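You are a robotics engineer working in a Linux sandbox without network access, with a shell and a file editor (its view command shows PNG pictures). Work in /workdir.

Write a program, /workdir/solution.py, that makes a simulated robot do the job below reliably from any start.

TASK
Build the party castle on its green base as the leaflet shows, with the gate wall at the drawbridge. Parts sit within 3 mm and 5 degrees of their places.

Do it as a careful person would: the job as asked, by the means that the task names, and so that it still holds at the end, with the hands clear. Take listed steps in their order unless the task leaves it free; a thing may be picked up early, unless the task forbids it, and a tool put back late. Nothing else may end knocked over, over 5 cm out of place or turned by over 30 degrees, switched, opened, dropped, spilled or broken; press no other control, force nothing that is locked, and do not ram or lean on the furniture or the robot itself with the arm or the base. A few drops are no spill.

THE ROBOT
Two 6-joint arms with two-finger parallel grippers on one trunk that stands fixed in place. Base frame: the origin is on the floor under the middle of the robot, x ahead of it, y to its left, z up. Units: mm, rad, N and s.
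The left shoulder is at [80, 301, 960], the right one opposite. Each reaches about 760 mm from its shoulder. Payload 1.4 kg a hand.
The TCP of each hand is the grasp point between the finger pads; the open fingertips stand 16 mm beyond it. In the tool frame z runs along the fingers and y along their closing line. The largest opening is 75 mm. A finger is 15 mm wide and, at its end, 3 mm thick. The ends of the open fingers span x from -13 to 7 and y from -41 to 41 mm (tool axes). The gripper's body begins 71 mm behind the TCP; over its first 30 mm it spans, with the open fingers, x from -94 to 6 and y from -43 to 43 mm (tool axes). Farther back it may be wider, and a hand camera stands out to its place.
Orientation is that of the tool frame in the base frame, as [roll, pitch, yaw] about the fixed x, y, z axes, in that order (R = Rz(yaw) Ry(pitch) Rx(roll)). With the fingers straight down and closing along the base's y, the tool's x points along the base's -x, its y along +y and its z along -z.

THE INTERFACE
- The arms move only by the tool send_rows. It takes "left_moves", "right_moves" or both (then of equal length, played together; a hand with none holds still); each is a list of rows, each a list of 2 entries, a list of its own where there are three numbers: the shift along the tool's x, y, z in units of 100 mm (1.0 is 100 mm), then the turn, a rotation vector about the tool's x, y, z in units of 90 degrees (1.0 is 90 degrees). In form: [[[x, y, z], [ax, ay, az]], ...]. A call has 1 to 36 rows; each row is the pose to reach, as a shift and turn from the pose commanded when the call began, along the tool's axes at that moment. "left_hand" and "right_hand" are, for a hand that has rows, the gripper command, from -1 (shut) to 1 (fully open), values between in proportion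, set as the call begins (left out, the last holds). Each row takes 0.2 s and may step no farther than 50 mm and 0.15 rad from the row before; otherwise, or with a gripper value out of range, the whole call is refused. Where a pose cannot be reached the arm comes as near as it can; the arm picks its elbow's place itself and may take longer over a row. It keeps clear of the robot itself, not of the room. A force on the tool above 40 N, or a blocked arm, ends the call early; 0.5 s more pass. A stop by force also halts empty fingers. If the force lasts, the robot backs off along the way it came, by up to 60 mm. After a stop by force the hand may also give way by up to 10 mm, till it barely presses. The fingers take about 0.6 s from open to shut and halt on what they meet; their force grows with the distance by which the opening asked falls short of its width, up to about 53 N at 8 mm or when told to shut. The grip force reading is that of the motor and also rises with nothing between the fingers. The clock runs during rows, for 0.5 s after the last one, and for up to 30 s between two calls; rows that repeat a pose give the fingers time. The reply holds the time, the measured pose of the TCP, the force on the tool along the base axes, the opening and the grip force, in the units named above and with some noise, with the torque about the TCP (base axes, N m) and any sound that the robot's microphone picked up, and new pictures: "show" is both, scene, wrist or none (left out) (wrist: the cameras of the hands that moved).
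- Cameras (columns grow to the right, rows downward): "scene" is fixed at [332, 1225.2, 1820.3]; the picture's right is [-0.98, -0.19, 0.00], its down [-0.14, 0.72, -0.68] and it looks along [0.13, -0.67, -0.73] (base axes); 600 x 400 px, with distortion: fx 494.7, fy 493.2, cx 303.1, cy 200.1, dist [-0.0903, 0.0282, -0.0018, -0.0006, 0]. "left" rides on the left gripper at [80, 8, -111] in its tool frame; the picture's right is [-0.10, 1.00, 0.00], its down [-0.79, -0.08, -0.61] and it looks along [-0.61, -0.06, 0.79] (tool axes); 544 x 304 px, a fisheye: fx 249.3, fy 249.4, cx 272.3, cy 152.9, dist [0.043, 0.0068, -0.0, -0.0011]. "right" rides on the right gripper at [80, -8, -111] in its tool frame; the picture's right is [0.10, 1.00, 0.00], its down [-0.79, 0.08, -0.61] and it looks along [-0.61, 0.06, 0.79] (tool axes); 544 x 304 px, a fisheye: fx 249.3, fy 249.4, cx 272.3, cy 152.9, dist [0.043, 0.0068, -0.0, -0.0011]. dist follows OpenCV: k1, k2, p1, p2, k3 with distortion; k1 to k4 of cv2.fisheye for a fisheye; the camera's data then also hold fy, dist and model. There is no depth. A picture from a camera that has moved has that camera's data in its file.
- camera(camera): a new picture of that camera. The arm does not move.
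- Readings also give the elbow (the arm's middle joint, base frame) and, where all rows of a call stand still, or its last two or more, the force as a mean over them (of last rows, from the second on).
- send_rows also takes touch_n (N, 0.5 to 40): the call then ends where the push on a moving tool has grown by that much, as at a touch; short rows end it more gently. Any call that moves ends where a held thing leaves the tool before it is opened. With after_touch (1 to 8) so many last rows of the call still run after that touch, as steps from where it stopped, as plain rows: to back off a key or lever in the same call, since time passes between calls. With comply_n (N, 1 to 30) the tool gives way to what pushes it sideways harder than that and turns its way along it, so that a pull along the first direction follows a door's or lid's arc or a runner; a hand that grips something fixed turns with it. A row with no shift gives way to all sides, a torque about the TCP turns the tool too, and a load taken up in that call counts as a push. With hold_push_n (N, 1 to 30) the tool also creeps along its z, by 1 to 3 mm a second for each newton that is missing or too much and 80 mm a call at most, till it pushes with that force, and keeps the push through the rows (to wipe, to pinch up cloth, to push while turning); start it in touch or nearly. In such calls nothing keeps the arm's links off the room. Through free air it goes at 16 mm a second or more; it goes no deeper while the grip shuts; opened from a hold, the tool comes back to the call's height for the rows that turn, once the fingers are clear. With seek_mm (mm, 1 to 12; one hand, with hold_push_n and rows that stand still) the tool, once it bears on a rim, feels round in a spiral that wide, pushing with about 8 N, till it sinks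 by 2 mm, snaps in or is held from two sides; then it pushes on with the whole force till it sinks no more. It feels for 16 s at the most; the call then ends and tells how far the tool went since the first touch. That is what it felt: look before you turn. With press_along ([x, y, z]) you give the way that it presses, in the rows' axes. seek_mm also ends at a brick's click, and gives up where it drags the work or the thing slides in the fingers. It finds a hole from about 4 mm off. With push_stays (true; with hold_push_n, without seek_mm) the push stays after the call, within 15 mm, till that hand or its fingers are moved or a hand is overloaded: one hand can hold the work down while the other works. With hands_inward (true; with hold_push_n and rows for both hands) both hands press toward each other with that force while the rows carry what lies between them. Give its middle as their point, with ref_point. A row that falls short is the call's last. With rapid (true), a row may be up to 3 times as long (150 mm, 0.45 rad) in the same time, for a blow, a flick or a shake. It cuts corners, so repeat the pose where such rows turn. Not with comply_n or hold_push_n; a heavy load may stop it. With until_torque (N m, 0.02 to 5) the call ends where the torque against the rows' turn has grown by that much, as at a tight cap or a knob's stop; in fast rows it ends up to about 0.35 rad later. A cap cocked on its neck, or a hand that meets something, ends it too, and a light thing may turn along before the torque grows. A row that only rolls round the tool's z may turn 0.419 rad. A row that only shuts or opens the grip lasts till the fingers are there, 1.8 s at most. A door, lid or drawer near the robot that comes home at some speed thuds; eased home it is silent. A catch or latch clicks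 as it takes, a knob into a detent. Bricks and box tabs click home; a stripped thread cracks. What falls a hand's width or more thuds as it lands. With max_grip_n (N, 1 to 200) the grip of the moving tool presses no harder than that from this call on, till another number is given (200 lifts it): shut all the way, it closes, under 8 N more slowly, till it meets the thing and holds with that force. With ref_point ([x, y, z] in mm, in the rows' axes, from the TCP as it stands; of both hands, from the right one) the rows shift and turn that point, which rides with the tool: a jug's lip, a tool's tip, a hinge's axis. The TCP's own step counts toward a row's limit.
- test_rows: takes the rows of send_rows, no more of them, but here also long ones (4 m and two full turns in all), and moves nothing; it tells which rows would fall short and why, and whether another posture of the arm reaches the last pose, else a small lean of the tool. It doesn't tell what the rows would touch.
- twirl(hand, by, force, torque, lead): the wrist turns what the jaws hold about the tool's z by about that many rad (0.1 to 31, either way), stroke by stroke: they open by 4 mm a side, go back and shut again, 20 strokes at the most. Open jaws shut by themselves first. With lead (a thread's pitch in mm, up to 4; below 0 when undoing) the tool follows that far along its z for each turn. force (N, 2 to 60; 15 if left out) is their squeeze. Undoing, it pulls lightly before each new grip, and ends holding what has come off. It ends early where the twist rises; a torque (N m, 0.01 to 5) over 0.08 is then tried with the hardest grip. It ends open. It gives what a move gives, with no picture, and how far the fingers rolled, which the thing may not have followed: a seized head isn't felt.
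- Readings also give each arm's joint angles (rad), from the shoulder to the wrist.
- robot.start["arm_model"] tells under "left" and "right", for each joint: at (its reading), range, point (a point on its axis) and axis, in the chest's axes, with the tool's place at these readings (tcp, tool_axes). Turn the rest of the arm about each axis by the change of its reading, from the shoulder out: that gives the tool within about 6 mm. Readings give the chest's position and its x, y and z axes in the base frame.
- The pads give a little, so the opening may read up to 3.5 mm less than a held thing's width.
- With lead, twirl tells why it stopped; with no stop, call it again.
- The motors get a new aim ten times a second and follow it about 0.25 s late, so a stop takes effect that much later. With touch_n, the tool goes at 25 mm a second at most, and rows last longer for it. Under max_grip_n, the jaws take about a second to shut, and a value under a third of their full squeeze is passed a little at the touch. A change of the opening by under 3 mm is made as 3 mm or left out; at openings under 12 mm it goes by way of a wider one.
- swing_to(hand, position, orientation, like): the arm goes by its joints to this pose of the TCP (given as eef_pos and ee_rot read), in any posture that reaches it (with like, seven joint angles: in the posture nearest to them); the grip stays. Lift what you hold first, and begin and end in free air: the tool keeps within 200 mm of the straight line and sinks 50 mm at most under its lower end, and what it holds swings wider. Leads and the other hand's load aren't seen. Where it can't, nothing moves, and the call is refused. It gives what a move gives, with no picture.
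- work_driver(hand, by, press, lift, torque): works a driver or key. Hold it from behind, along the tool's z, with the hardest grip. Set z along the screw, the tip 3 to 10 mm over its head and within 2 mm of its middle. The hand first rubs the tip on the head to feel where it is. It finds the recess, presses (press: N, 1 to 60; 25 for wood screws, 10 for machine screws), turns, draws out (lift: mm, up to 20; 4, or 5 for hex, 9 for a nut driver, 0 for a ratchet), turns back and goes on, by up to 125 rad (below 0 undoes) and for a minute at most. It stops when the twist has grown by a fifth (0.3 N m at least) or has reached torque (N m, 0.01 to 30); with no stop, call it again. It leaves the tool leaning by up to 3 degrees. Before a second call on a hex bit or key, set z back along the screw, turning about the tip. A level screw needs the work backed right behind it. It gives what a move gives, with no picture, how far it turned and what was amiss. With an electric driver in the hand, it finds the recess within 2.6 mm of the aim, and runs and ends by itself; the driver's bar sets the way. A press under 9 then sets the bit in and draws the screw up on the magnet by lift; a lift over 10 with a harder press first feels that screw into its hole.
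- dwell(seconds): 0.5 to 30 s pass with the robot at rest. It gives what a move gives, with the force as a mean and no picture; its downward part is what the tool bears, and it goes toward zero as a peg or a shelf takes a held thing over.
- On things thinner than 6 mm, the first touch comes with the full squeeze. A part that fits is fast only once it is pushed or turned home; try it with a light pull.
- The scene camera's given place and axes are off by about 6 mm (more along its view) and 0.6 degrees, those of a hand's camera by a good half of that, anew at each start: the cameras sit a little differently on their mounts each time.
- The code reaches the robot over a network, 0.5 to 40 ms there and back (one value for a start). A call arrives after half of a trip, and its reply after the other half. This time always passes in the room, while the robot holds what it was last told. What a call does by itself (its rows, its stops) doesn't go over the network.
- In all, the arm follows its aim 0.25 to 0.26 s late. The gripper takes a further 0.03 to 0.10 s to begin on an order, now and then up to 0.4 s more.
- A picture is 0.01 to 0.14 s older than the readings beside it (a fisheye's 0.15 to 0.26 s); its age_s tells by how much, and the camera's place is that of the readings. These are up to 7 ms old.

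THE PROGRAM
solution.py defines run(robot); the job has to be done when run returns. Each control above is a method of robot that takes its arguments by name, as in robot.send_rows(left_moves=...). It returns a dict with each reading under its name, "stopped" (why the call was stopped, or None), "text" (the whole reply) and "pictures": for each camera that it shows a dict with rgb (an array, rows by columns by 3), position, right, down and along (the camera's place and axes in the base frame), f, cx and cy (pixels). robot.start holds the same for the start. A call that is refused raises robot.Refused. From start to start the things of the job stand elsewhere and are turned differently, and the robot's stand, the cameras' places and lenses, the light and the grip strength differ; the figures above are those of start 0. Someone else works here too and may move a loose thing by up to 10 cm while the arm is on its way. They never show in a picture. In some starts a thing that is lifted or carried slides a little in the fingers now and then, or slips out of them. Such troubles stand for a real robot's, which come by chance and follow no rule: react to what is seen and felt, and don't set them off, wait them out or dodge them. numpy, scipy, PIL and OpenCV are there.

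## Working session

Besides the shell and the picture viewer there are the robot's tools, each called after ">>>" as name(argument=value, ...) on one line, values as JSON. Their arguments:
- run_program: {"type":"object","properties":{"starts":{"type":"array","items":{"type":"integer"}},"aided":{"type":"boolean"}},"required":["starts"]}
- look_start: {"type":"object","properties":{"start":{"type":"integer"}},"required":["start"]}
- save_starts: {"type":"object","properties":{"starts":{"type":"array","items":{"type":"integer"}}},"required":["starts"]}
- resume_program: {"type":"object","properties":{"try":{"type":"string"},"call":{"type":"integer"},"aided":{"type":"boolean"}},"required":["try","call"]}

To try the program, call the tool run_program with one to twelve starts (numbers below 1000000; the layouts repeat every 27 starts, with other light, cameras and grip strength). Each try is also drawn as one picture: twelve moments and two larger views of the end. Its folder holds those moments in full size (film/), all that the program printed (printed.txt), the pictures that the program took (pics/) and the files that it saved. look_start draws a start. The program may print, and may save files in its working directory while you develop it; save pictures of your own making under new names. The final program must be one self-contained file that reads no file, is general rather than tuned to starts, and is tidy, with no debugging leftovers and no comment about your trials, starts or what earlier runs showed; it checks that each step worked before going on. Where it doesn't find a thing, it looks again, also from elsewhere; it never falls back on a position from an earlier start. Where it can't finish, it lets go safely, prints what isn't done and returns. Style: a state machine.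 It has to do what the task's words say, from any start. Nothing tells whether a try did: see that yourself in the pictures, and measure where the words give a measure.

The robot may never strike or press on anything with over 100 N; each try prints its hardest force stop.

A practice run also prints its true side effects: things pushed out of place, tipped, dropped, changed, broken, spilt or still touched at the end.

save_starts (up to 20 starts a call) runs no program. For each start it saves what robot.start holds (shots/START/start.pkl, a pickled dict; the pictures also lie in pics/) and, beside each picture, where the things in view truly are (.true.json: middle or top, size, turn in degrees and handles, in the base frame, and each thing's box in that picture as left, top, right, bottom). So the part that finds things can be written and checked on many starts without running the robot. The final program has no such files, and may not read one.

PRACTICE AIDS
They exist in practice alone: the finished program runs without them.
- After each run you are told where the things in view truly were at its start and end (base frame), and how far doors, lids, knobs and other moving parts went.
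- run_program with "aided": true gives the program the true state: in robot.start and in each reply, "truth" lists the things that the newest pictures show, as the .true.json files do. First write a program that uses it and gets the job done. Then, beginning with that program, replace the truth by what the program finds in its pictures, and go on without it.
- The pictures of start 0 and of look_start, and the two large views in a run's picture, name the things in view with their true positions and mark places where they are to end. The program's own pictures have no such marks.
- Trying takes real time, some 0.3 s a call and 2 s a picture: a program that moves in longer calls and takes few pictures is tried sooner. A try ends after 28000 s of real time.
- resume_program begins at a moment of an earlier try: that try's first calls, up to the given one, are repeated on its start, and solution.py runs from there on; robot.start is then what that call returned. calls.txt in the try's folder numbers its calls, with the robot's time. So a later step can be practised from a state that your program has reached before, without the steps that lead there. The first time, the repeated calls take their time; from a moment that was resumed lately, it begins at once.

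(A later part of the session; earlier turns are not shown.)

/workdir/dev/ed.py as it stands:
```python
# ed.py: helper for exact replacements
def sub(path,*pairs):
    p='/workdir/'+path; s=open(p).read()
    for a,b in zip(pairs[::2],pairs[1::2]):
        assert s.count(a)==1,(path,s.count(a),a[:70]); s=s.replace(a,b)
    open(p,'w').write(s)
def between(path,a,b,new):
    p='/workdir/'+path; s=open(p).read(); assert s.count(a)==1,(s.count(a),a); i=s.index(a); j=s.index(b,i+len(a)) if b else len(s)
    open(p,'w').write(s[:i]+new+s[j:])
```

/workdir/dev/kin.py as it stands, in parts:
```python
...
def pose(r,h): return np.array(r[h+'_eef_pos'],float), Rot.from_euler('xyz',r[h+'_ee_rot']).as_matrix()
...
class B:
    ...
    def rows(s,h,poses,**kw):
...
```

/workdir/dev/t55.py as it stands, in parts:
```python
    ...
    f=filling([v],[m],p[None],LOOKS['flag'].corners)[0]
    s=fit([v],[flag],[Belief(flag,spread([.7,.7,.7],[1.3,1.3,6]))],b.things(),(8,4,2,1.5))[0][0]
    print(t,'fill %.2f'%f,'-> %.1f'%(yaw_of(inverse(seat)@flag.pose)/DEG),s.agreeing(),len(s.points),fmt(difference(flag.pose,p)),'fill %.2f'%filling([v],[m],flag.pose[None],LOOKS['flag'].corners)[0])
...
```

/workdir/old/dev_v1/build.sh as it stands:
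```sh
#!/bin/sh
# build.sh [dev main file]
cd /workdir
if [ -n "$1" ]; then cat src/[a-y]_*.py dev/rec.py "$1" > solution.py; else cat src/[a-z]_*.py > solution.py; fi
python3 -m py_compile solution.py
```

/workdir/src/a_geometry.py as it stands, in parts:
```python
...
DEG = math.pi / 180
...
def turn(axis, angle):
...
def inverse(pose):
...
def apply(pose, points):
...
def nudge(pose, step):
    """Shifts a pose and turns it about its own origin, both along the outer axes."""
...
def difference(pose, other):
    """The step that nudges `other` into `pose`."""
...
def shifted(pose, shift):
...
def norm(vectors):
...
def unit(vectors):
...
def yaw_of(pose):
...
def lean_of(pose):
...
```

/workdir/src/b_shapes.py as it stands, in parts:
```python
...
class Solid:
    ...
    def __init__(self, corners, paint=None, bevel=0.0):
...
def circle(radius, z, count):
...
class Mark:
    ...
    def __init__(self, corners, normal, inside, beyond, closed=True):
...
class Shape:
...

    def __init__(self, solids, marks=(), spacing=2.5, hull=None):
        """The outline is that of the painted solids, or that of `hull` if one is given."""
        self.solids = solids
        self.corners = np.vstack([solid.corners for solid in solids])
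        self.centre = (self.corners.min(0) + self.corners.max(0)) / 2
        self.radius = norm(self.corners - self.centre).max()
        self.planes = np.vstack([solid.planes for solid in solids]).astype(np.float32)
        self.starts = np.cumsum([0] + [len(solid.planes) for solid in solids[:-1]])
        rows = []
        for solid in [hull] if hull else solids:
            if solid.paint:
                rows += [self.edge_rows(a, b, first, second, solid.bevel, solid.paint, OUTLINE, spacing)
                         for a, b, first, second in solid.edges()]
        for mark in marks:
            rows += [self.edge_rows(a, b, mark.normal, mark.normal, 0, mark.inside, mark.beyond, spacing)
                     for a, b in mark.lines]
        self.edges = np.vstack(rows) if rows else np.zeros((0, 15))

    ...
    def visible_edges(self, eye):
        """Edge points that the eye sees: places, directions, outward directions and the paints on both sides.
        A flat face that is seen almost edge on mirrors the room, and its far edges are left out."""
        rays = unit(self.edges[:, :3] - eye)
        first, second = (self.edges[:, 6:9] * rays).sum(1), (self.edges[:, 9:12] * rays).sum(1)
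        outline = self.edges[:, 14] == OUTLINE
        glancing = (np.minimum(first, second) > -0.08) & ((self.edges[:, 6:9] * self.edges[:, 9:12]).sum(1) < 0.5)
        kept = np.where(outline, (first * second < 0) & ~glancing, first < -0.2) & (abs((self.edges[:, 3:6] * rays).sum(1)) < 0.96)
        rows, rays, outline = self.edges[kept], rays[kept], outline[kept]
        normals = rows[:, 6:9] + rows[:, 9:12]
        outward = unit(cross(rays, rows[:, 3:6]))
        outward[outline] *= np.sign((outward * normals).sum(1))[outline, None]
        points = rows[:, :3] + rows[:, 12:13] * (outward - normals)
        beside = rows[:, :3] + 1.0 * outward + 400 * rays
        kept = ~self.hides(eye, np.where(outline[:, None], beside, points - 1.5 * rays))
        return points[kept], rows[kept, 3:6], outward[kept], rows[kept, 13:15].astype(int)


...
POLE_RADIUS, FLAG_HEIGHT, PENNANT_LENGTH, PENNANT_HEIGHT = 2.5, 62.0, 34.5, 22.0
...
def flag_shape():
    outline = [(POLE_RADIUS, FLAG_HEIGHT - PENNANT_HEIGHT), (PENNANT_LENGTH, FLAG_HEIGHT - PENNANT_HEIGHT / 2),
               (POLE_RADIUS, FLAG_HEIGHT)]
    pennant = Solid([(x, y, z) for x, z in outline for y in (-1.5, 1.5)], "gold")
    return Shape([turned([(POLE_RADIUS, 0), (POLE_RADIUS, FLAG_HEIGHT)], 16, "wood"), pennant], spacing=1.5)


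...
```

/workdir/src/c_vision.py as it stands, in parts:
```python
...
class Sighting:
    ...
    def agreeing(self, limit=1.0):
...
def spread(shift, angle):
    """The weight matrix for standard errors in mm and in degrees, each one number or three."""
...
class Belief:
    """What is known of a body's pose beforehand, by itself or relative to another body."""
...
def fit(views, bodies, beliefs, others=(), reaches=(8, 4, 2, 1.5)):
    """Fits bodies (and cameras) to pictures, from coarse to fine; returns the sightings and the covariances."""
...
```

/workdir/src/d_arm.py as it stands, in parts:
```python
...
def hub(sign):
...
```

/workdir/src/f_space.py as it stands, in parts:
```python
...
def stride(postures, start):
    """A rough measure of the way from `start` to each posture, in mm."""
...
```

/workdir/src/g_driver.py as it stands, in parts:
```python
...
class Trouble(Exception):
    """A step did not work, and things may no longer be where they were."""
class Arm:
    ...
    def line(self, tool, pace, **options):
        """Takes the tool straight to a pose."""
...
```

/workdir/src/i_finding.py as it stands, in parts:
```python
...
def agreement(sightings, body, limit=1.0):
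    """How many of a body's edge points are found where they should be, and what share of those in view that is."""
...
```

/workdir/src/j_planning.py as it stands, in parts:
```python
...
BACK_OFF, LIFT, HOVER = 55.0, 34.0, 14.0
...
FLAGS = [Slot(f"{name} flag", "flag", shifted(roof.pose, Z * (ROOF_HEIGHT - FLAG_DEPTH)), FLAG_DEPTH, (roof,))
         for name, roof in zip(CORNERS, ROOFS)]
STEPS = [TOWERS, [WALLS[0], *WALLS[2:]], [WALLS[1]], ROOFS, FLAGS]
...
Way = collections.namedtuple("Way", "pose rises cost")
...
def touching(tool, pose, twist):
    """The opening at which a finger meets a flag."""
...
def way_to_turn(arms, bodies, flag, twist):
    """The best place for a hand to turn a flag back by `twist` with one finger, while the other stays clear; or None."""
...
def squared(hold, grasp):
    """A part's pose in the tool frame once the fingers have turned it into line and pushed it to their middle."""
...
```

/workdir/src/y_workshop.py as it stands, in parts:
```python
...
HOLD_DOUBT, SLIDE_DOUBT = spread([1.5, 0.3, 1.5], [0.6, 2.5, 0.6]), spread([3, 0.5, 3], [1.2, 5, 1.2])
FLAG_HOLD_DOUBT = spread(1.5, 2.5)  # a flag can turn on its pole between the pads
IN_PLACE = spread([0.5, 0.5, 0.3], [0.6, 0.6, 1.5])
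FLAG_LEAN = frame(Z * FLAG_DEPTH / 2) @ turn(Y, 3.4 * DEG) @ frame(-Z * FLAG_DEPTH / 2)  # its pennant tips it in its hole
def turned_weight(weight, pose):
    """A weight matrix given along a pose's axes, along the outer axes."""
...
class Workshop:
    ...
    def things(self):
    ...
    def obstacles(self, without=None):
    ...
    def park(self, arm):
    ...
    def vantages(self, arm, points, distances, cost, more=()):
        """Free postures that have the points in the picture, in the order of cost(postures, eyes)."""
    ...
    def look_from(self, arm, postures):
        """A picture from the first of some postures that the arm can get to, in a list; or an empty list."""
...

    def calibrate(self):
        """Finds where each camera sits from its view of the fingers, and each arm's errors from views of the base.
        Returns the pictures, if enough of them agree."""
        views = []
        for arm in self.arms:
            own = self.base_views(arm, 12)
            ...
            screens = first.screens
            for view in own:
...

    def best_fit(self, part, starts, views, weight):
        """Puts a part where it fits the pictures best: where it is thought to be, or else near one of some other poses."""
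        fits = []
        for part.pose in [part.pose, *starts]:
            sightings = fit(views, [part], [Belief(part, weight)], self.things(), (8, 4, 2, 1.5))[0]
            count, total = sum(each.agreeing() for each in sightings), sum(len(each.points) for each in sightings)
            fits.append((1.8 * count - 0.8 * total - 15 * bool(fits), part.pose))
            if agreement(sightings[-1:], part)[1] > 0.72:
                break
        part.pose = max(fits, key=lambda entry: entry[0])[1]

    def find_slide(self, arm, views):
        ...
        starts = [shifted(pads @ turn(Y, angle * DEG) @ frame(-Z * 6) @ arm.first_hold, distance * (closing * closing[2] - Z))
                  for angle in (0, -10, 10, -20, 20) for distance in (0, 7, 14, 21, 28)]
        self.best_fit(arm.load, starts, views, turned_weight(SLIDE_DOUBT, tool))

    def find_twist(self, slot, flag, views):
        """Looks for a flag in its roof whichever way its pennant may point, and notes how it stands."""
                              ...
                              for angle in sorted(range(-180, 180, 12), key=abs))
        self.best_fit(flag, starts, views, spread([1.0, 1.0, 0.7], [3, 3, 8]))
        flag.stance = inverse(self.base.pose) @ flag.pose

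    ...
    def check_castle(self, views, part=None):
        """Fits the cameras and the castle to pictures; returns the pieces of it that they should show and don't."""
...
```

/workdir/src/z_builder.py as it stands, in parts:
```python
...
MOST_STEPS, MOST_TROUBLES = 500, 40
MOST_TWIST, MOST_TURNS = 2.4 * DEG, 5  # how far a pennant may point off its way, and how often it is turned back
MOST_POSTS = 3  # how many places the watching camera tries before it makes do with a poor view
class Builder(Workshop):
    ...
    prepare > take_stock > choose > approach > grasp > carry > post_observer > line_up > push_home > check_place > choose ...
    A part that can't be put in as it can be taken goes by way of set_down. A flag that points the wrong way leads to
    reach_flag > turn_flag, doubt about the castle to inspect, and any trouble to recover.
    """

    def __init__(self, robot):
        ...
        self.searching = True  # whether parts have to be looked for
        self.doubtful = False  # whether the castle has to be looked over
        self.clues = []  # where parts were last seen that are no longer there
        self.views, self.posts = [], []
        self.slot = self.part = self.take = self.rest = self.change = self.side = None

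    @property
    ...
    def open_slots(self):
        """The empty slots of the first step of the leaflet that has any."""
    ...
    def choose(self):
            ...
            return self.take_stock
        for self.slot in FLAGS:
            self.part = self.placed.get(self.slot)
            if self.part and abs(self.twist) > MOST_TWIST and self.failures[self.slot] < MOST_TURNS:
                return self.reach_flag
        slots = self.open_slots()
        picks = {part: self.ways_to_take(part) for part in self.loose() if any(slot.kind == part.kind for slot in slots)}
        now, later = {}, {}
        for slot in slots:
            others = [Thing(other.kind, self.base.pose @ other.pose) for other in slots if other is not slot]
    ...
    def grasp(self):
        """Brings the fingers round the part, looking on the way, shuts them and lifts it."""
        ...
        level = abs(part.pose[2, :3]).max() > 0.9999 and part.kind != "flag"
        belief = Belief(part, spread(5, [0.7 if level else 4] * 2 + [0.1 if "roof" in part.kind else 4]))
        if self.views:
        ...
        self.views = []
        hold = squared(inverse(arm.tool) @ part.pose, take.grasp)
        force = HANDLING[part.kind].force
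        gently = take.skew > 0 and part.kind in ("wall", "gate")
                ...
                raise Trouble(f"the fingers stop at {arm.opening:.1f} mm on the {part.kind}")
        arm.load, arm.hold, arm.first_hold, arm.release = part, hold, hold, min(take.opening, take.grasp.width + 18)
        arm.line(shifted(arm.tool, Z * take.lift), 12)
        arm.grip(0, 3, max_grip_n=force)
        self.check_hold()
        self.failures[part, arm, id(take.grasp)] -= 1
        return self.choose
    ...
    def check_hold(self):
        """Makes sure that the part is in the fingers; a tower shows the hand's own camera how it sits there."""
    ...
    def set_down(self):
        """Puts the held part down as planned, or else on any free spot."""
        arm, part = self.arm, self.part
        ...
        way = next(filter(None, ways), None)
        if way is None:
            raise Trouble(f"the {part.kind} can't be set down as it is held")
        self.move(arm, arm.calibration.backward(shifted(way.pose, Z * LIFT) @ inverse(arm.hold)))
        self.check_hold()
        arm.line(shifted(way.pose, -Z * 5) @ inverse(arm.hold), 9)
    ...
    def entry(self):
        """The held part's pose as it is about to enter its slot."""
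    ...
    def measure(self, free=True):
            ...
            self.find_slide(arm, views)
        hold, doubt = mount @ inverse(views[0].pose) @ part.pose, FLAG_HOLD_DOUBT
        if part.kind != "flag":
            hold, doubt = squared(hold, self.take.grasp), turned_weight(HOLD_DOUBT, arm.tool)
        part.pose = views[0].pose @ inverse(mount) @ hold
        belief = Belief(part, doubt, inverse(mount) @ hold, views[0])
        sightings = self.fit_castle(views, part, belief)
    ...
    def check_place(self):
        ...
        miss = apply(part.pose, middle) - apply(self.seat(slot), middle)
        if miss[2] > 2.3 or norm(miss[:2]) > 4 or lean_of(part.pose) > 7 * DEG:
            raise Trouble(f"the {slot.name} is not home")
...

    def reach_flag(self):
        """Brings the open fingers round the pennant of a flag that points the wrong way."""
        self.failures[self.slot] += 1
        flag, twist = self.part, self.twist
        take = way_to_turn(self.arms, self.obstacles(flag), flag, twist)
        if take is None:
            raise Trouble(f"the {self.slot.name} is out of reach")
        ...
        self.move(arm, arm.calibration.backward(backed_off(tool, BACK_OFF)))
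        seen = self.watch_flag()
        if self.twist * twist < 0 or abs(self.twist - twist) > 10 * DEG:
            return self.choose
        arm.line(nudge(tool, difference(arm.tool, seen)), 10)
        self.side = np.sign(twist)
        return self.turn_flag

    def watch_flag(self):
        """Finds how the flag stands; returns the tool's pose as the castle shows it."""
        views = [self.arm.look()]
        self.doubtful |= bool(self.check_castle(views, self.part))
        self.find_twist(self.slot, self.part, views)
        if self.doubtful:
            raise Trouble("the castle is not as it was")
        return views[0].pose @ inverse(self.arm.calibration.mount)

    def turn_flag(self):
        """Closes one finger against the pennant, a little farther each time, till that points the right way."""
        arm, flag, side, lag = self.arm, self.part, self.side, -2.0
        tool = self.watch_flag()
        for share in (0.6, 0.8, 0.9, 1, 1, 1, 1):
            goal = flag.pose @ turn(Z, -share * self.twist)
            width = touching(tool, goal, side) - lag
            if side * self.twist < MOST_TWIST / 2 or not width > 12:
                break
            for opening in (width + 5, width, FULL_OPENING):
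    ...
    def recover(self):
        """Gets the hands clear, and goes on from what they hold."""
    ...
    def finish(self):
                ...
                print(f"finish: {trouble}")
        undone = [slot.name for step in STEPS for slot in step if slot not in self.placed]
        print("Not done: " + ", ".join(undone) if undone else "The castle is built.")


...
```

```bash
cd /workdir && sed -i 's/spread(\[1.0, 1.0, 0.7\], \[3, 3, 8\])/spread([0.7, 0.7, 0.7], [1.6, 1.6, 6])/' src/y_workshop.py; sed -i 's/\[1.3,1.3,6\]/[1.6,1.6,6]/' dev/t55.py; python3 dev/t55.py 034_start161 878 2>/dev/null; python3 dev/t58.py 878_w 892_w 949_place 1339_w 1343_w 1005_inspect_backleft 908_place
```

```text
-24 fill 0.12 -> -15.8 36 89 [-0.9 -0.6  0.7 -1.   0.4  8.2] fill 0.19
-18 fill 0.17 -> -14.9 36 90 [-0.9 -0.5  0.7 -1.   0.4  3.1] fill 0.18
-12 fill 0.20 -> 0.0 35 73 [-0.7 -0.1 -0.3 -0.  -0.5 12. ] fill 0.33
-6 fill 0.21 -> -0.6 34 71 [-0.5 -0.4  0.5  0.5 -0.4  5.3] fill 0.35
0 fill 0.22 -> -0.1 29 69 [-0.2 -0.  -0.1  0.2 -0.9 -0.1] fill 0.33
6 fill 0.26 -> -3.2 37 73 [ 1.3  0.   0.5  1.1 -0.5 -9.2] fill 0.26
12 fill 0.22 -> 11.5 49 68 [ 0.1  0.1  0.4 -0.3  1.  -0.4] fill 0.18
18 fill 0.04 -> 18.8 46 58 [ 0.2  0.1  0.3 -0.2  0.5  0.8] fill 0.00
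24 fill 0.00 -> 22.8 40 54 [ 0.3  0.1  0.5  0.1  0.3 -1.2] fill 0.00
30 fill 0.00 -> 25.8 43 68 [ 0.3  0.2  0.3 -0.   0.1 -4.2] fill 0.00
36 fill 0.00 -> 29.5 41 53 [ 0.3  0.2  0.4 -0.1 -0.1 -6.5] fill 0.00
```

View /workdir/viz/a.png

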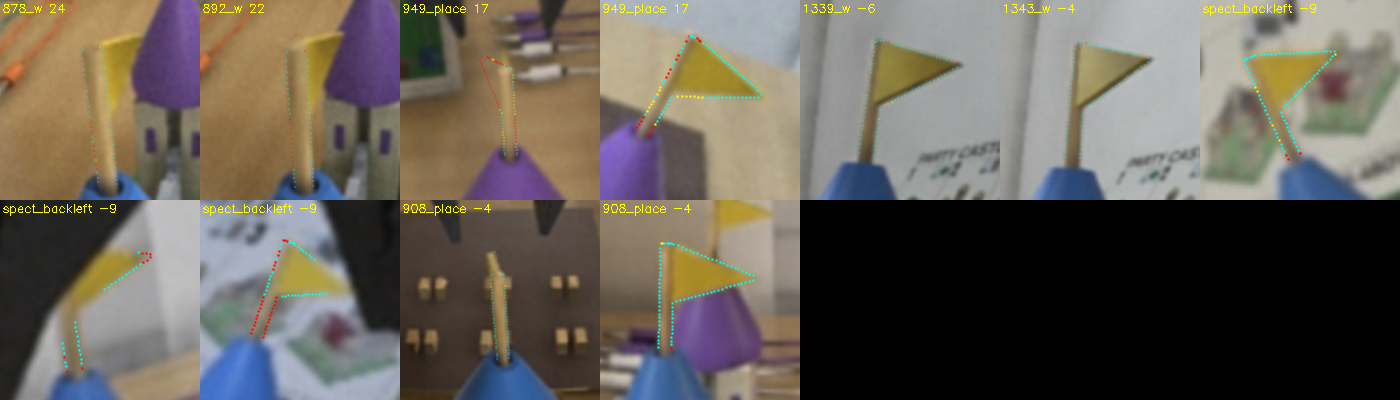

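```bash
cd /workdir && python3 - <<'E'
exec(open('dev/ed.py').read())
sub('src/b_shapes.py','''    def __init__(self, solids, marks=(), spacing=2.5, hull=None):
        """The outline is that of the painted solids, or that of `hull` if one is given."""
        self.solids = solids
''','''    def __init__(self, solids, marks=(), spacing=2.5, hull=None, motley=False):
        """The outline is that of the painted solids, or that of `hull` if one is given; `motley` ones show against each other."""
        self.solids, self.motley = solids, motley
''','''        beside = rows[:, :3] + 1.0 * outward + 400 * rays
''','''        beside = rows[:, :3] + 1.0 * outward + (0 if self.motley else 400) * rays
''','pennant], spacing=1.5)','pennant], spacing=1.5, motley=True)',
'''    outline = [(POLE_RADIUS, FLAG_HEIGHT - PENNANT_HEIGHT), (PENNANT_LENGTH, FLAG_HEIGHT - PENNANT_HEIGHT / 2),
               (POLE_RADIUS, FLAG_HEIGHT)]''','''    outline = [(2, FLAG_HEIGHT - PENNANT_HEIGHT), (PENNANT_LENGTH, FLAG_HEIGHT - PENNANT_HEIGHT / 2), (2, FLAG_HEIGHT)]''')
E
python3 dev/t57.py | cut -c1-80 | head -40;  python3 dev/t55.py 034_start161 878 2>/dev/null
```

```text
place 32 median -0.1 mad 1.09 >2.5: 5 >4: 1 >8: 1
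watch 80 median -0.4 mad 0.79 >2.5: 4 >4: 3 >8: 1
inspect 33 median -0.0 mad 0.79 >2.5: 4 >4: 3 >8: 2
17.24482750892639
('031_start89_1005_inspect_backleft', -9.5, 0)
('034_start149_932_place_backright', -2.8, 0)
('034_start149_946_inspect_backleft', -12.4, 0)
('034_start150_644_place_backright', 2.8, 0)
('034_start152_1332_inspect_backleft', 2.6, 0)
('034_start152_1337_watch_backleft', -6.0, 0)
('034_start152_1339_watch_backleft', -5.5, 0)
('034_start152_1343_watch_backleft', -3.8, 0)
('034_start153_949_place_backright', 16.5, 0)
('034_start156_1014_inspect_backleft', -7.1, 0)
('034_start156_908_place_frontright', -3.8, 0)
('034_start161_682_place_backright', 3.9, 0)
('034_start161_892_watch_backleft', 22.2, 0)
-24 fill 0.12 -> -16.3 35 108 [-0.9 -0.6  0.8 -0.9  0.4  7.7] fill 0.19
-18 fill 0.18 -> -11.6 36 110 [-0.8 -0.5  0.6 -0.9  0.2  6.4] fill 0.20
-12 fill 0.19 -> -5.0 83 106 [ 0.1  0.3 -0.5  0.6  1.8  7.1] fill 0.19
-6 fill 0.12 -> -5.1 89 107 [ 0.1  0.4 -0.4  0.7  2.   1. ] fill 0.20
0 fill 0.23 -> -5.1 92 107 [ 0.1  0.4 -0.4  0.8  2.1 -4.9] fill 0.20
6 fill 0.23 -> -5.0 91 107 [  0.2   0.4  -0.4   0.8   2.2 -10.9] fill 0.20
12 fill 0.22 -> 11.5 61 84 [ 0.2  0.1  0.4 -0.3  0.9 -0.5] fill 0.18
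18 fill 0.04 -> 18.7 49 62 [ 0.3  0.1  0.4 -0.1  0.4  0.7] fill 0.00
24 fill 0.00 -> 22.5 50 62 [ 0.4  0.2  0.5  0.   0.2 -1.5] fill 0.00
30 fill 0.00 -> 25.1 58 84 [ 0.4  0.2  0.5 -0.   0.  -4.9] fill 0.00
36 fill 0.00 -> 29.4 49 62 [ 0.4  0.2  0.5 -0.  -0.1 -6.6] fill 0.00
```

```bash
cd /workdir && python3 - <<'E'
exec(open('dev/ed.py').read())
sub('src/y_workshop.py','''FLAG_HOLD_DOUBT = spread(1.5, 2.5)  # a flag can turn on its pole between the pads
''','''FLAG_HOLD_DOUBT = spread([1.5, 0.8, 1.5], [1.0, 2.5, 2.0])  # a flag can turn on its pole between the pads
''','''    def calibrate(self):
''','''    def flag_views(self, arm, flag):
        """Pictures slantwise onto either face of a flag's pennant, which show best where that points."""
        middle, views = apply(flag.pose, (14, 0, FLAG_HEIGHT - 14)), []

        def awkwardness(side, postures, eyes):
            ahead, aside, up = (unit(eyes - middle) @ flag.pose[:3, :3]).T
            return 0.1 * stride(postures, arm.joints) + 600 * abs(aside - side / 2) + 200 * np.maximum(0, -ahead) - 100 * up

        self.park(arm.other)
        for side in (-1, 1):
            views += self.look_from(arm, self.vantages(arm, np.add(circle(45, 0, 8), middle), (170, 270),
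                                                       functools.partial(awkwardness, side)))
        return views

    def calibrate(self):
''','''    def best_fit(self, part, starts, views, weight):
        """Puts a part where it fits the pictures best: where it is thought to be, or else near one of some other poses."""
        fits = []
        for part.pose in [part.pose, *starts]:
            sightings = fit(views, [part], [Belief(part, weight)], self.things(), (8, 4, 2, 1.5))[0]
            count, total = sum(each.agreeing() for each in sightings), sum(len(each.points) for each in sightings)
            fits.append((1.8 * count - 0.8 * total - 15 * bool(fits), part.pose))
            if agreement(sightings[-1:], part)[1] > 0.72:
                break
        part.pose = max(fits, key=lambda entry: entry[0])[1]
''','''    def best_fit(self, part, starts, views, weight, enough):
        """Puts a part where it fits the pictures best: where it is thought to be, or else near one of some other poses.
        The search ends at a pose where `enough` of the part's edges are found."""
        fits, expected = [], part.pose
        for part.pose in [expected, *starts]:
            sightings = fit(views, [part], [Belief(part, weight)], self.things(), (8, 4, 2, 1.5))[0]
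            count, total = sum(each.agreeing() for each in sightings), sum(len(each.points) for each in sightings)
            surprise = 10 * bool(fits) + min(20, norm(difference(part.pose, expected)[3:]) / DEG)
            fits.append((1.8 * count - 0.8 * total - surprise, part.pose))
            if agreement(sightings[-1:], part)[1] > enough:
                break
        part.pose = max(fits, key=lambda entry: entry[0])[1]
''','for distance in (0, 7, 14, 21, 28)]','for distance in (0, 7, -7, 14, 21, 28)]',
'turned_weight(SLIDE_DOUBT, tool))','turned_weight(SLIDE_DOUBT, tool), 0.72)',
'[1.6, 1.6, 6]))','[1.5, 1.5, 6]), 0.85)')
sub('src/z_builder.py','MOST_TWIST, MOST_TURNS = 2.4 * DEG, 5','MOST_TWIST, MOST_TURNS = 2.4 * DEG, 9',
'''    A part that can't be put in as it can be taken goes by way of set_down. A flag that points the wrong way leads to
    reach_flag > turn_flag, doubt about the castle to inspect, and any trouble to recover.
''','''    A part that can't be put in as it can be taken goes by way of set_down. Doubt about the castle leads to inspect, and any
    trouble to recover. In the end each flag goes through check_flag, and through reach_flag > turn_flag till it points its way.
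''','''        self.views, self.posts = [], []
        self.slot = self.part = self.take = self.rest = self.change = self.side = None
''','''        self.unchecked = []  # the slots whose flags have not yet been seen to point their way
        self.views, self.posts = [], []
        self.slot = self.part = self.take = self.rest = self.change = self.excess = None
''','''        self.doubtful = False
        return self.choose
''','''        self.doubtful, self.unchecked = False, list(FLAGS)
        return self.choose
''','''        for self.slot in FLAGS:
            self.part = self.placed.get(self.slot)
            if self.part and abs(self.twist) > MOST_TWIST and self.failures[self.slot] < MOST_TURNS:
                return self.reach_flag
        slots = self.open_slots()
''','''        slots = self.open_slots()
        if not slots:
            return self.check_flag if self.unchecked else None
''','''        belief = Belief(part, spread(5, [0.7''','''        belief = Belief(part, spread([5, 5, 2], [0.7''',
'''        hold = squared(inverse(arm.tool) @ part.pose, take.grasp)
        force''','''        force''',
'''        arm.load, arm.hold, arm.first_hold, arm.release = part, hold, hold, min(take.opening, take.grasp.width + 18)
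''','''        arm.load, arm.release, self.origin = part, min(take.opening, take.grasp.width + 18), arm.tool
        arm.hold = arm.first_hold = squared(inverse(arm.tool) @ part.pose, take.grasp)
''','self.change = self.excess = None','self.origin = self.change = self.excess = None',
'''        """Puts the held part down as planned, or else on any free spot."""''','''        """Puts the held part down as planned, or else on any free spot, or else back where it was taken."""''',
'''        if way is None:
            raise Trouble(f"the {part.kind} can't be set down as it is held")
''','''        if way is None:
            self.failures[part, arm, id(self.take.grasp)] += 1
            arm.hold, way = arm.first_hold, Way(self.origin @ arm.first_hold, [LIFT], 0.0)
''','''        self.check_hold()
        arm.line(shifted(way.pose, -Z * 5)''','''        if way.pose is not None: self.check_hold()
        arm.line(shifted(way.pose, -Z * 5)''',
'''        hold, doubt = mount @ inverse(views[0].pose) @ part.pose, FLAG_HOLD_DOUBT
        if part.kind != "flag":
            hold, doubt = squared(hold, self.take.grasp), turned_weight(HOLD_DOUBT, arm.tool)
        part.pose = views[0].pose @ inverse(mount) @ hold
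''','''        hold = squared(mount @ inverse(views[0].pose) @ part.pose, self.take.grasp)
        part.pose = views[0].pose @ inverse(mount) @ hold
        doubt = turned_weight(FLAG_HOLD_DOUBT, part.pose) if part.kind == "flag" else turned_weight(HOLD_DOUBT, arm.tool)
''','lean_of(part.pose) > 7 * DEG:','lean_of(part.pose) > (12 if slot in FLAGS else 7) * DEG:',
'''    def reach_flag(self):
        """Brings the open fingers round the pennant of a flag that points the wrong way."""
        self.failures[self.slot] += 1
        flag, twist = self.part, self.twist
        take = way_to_turn(self.arms, self.obstacles(flag), flag, twist)
''','''    def check_flag(self):
        """Measures which way the next flag points, with the nearer arm's camera, and with the other's too if that is unclear."""
        self.slot, views = self.unchecked[0], []
        flag = self.part = self.placed[self.slot]
        for arm in sorted(self.arms, key=lambda arm: norm(flag.centre - hub(arm.sign))):
            views += self.flag_views(arm, flag)
            if self.look_at_flag(views) > 0.7 and len(views) > 1:
                break
        if abs(self.twist) > MOST_TWIST and self.failures[self.slot] < MOST_TURNS:
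            return self.reach_flag
        self.unchecked.remove(self.slot)
        return self.choose

    def look_at_flag(self, views):
        """Finds how the flag stands; returns the share of its edges that the pictures show there."""
        self.doubtful |= bool(self.check_castle(views, self.part))
        if self.doubtful:
            raise Trouble("the castle is not as it was")
        return self.find_twist(self.slot, self.part, views)

    def reach_flag(self):
        """Brings the open fingers round the pennant of a flag that points the wrong way."""
        self.failures[self.slot] += 1
        flag, self.excess = self.part, self.twist
        take = way_to_turn(self.arms, self.obstacles(flag), flag, self.excess)
''','''        seen = self.watch_flag()
        if self.twist * twist < 0 or abs(self.twist - twist) > 10 * DEG:
            return self.choose
        arm.line(nudge(tool, difference(arm.tool, seen)), 10)
        self.side = np.sign(twist)
        return self.turn_flag
''','''        arm.line(nudge(tool, difference(arm.tool, self.watch_flag())), 10)
        return self.turn_flag
''','''        self.doubtful |= bool(self.check_castle(views, self.part))
        self.find_twist(self.slot, self.part, views)
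        if self.doubtful:
            raise Trouble("the castle is not as it was")
        return views[0]''','''        self.look_at_flag(views)
        return views[0]''',
'''        arm, flag, side, lag = self.arm, self.part, self.side, -2.0
        tool = self.watch_flag()
        for share in (0.6, 0.8, 0.9, 1, 1, 1, 1):
            goal = flag.pose @ turn(Z, -share * self.twist)
            width = touching(tool, goal, side) - lag
            if side * self.twist < MOST_TWIST / 2 or not width > 12:
''','''        arm, flag, side, lag = self.arm, self.part, np.sign(self.excess), -2.0
        tool = self.watch_flag()
        aim = self.twist - self.excess  # how the right way looks from here
        for share in (0.6, 0.8, 0.9, 1, 1, 1, 1):
            goal = flag.pose @ turn(Z, share * (aim - self.twist))
            width = touching(tool, goal, side) - lag
            if side * (self.twist - aim) < MOST_TWIST / 2 or abs(aim) > 12 * DEG or not width > 12:
''','''        undone = [slot.name for step in STEPS for slot in step if slot not in self.placed]
''','''        undone = [slot.name for step in STEPS for slot in step
                  if slot not in self.placed or abs(yaw_of(inverse(slot.pose) @ self.placed[slot].stance)) > 5 * DEG]
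''')
sub('src/y_workshop.py','''            fits.append((1.8 * count - 0.8 * total - surprise, part.pose))''','''            fits.append((1.8 * count - 0.8 * total - surprise, part.pose, count / max(1, total)))''',
'''        part.pose = max(fits, key=lambda entry: entry[0])[1]
''','''        _, part.pose, share = max(fits, key=lambda entry: entry[0])
        return share
''','''The search ends at a pose where `enough` of the part's edges are found."""''','''Returns the share of its edges that are found there; the search ends where that is `enough`."""''',
'''        self.best_fit(flag, starts, views, spread([0.7, 0.7, 0.7], [1.5, 1.5, 6]), 0.85)
        flag.stance = inverse(self.base.pose) @ flag.pose
''','''        share = self.best_fit(flag, starts, views, spread(0.7, [1.5, 1.5, 6]), 0.85)
        flag.stance = inverse(self.base.pose) @ flag.pose
        return share
''')
E
grep -n "def set_down" -A26 src/z_builder.py; python3 dev/t57.py | cut -c1-80 | head -40
```

```text
246:    def set_down(self):
247-        """Puts the held part down as planned, or else on any free spot, or else back where it was taken."""
248-        arm, part = self.arm, self.part
249-        self.park(arm.other)
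250-        planned = [] if self.rest is None else [[self.rest]]
251-        ways = (best_way(arm, self.obstacles(), [Way(pose, [LIFT], 0.0) for pose in poses])
252-                for poses in itertools.chain(planned, self.free_rests(part)) if poses)
253-        way = next(filter(None, ways), None)
254-        if way is None:
255-            self.failures[part, arm, id(self.take.grasp)] += 1
256-            arm.hold, way = arm.first_hold, Way(self.origin @ arm.first_hold, [LIFT], 0.0)
257-        self.move(arm, arm.calibration.backward(shifted(way.pose, Z * LIFT) @ inverse(arm.hold)))
258-        if way.pose is not None: self.check_hold()
259-        arm.line(shifted(way.pose, -Z * 5) @ inverse(arm.hold), 9)
260-        self.let_go()
261-        part.pose = way.pose
262-        if self.confirm(part, [arm.look()], Belief(part, spread(4, 3))) is False:
263-            return self.forget([part])
264-        self.straighten(part)
265-        return self.choose
266-
267-    def let_go(self):
268-        arm = self.arm
269-        arm.load = None
270-        arm.grip(arm.release, 4)
271-        arm.line(backed_off(arm.tool, BACK_OFF), 14)
272-
place 32 median -0.0 mad 1.00 >2.5: 4 >4: 1 >8: 1
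watch 80 median -0.3 mad 0.84 >2.5: 6 >4: 5 >8: 1
inspect 33 median -0.0 mad 0.86 >2.5: 3 >4: 1 >8: 0
38.15095901489258
('031_start89_1005_inspect_backleft', -3.5, 0.8)
('034_start150_644_place_backright', 2.7, 0.9)
('034_start152_1337_watch_backleft', -6.3, 0.9)
('034_start152_1339_watch_backleft', -5.4, 1.0)
('034_start152_1343_watch_backleft', -3.9, 1.0)
('034_start153_949_place_backright', 15.3, 0.6)
('034_start156_1014_inspect_backleft', -7.1, 0.8)
('034_start156_1014_inspect_frontright', 3.2, 0.9)
('034_start156_908_place_frontright', -3.8, 0.9)
('034_start156_915_watch_frontright', -6.1, 0.8)
('034_start161_682_place_backright', 3.7, 1.0)
('034_start161_892_watch_backleft', 22.2, 0.7)
('034_start161_899_watch_backleft', 4.4, 0.7)
```

```bash
cd /workdir && ls && ls src dev && wc -l src/* && cat dev/options.txt && cat dev/build.sh
```

```text
__pycache__
cks
dev
flagset
mont.py
old
pics
runs
shots
solution.py
src
start0
tr.py
viz
dev:
base_lib.py
build.sh
c1.py
cal.pkl
crop.py
ed.py
env.py
f1.py
f2.py
f3.py
f4.py
fake.py
flagset.py
g1.py
k1.py
k2.py
keep.py
kin.py
l1.py
l2.py
lab.py
lb.sh
lg.sh
lib.py
m.py
m_cal.py
m_probe.py
m_run.py
m_survey.py
options.txt
ov.py
p1.py
p2.py
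p3.py
p4.py
p5.py
p6.py
p7.py
plot.py
rec.py
replay.py
res.pkl
show.py
sim.py
sm.sh
t1.py
t2.py
t20.py
t21.py
t22.py
t23.py
t24.py
t25.py
t26.py
t27.py
t28.py
t29.py
t3.py
t30.py
t31.py
t32.py
t33.py
t34.py
t35.py
t36.py
t37.py
t38.py
t39.py
t4.py
t40.py
t41.py
t42.py
t43.py
t44.py
t45.py
t46.py
t47.py
t48.py
t49.py
t5.py
t50.py
t51.py
t52.py
t53.py
t54.py
t55.py
t56.py
t57.py
t58.py
t59.py
t6.py
t7.py
t8.py
t9.py
tile.py
txt.py
v1.py
v2.py
v3.py
v4.py
x1.py
x2.py
x_keep.py
z1.py

src:
a_geometry.py
b_shapes.py
c_vision.py
d_arm.py
e_calibration.py
f_space.py
g_driver.py
i_finding.py
j_planning.py
y_workshop.py
z_builder.py
   103 src/a_geometry.py
   242 src/b_shapes.py
   240 src/c_vision.py
   128 src/d_arm.py
    81 src/e_calibration.py
   161 src/f_space.py
   192 src/g_driver.py
   231 src/i_finding.py
   281 src/j_planning.py
   338 src/y_workshop.py
   518 src/z_builder.py
  2515 total
parts=99 troubles=8 views=1
#!/bin/sh
# build.sh [dev main file]
cd /workdir
if [ -n "$1" ]; then cat src/[a-z]_*.py dev/keep.py "$@" > solution.py; else cat src/[a-z]_*.py > solution.py; fi
python3 -m py_compile solution.py
```

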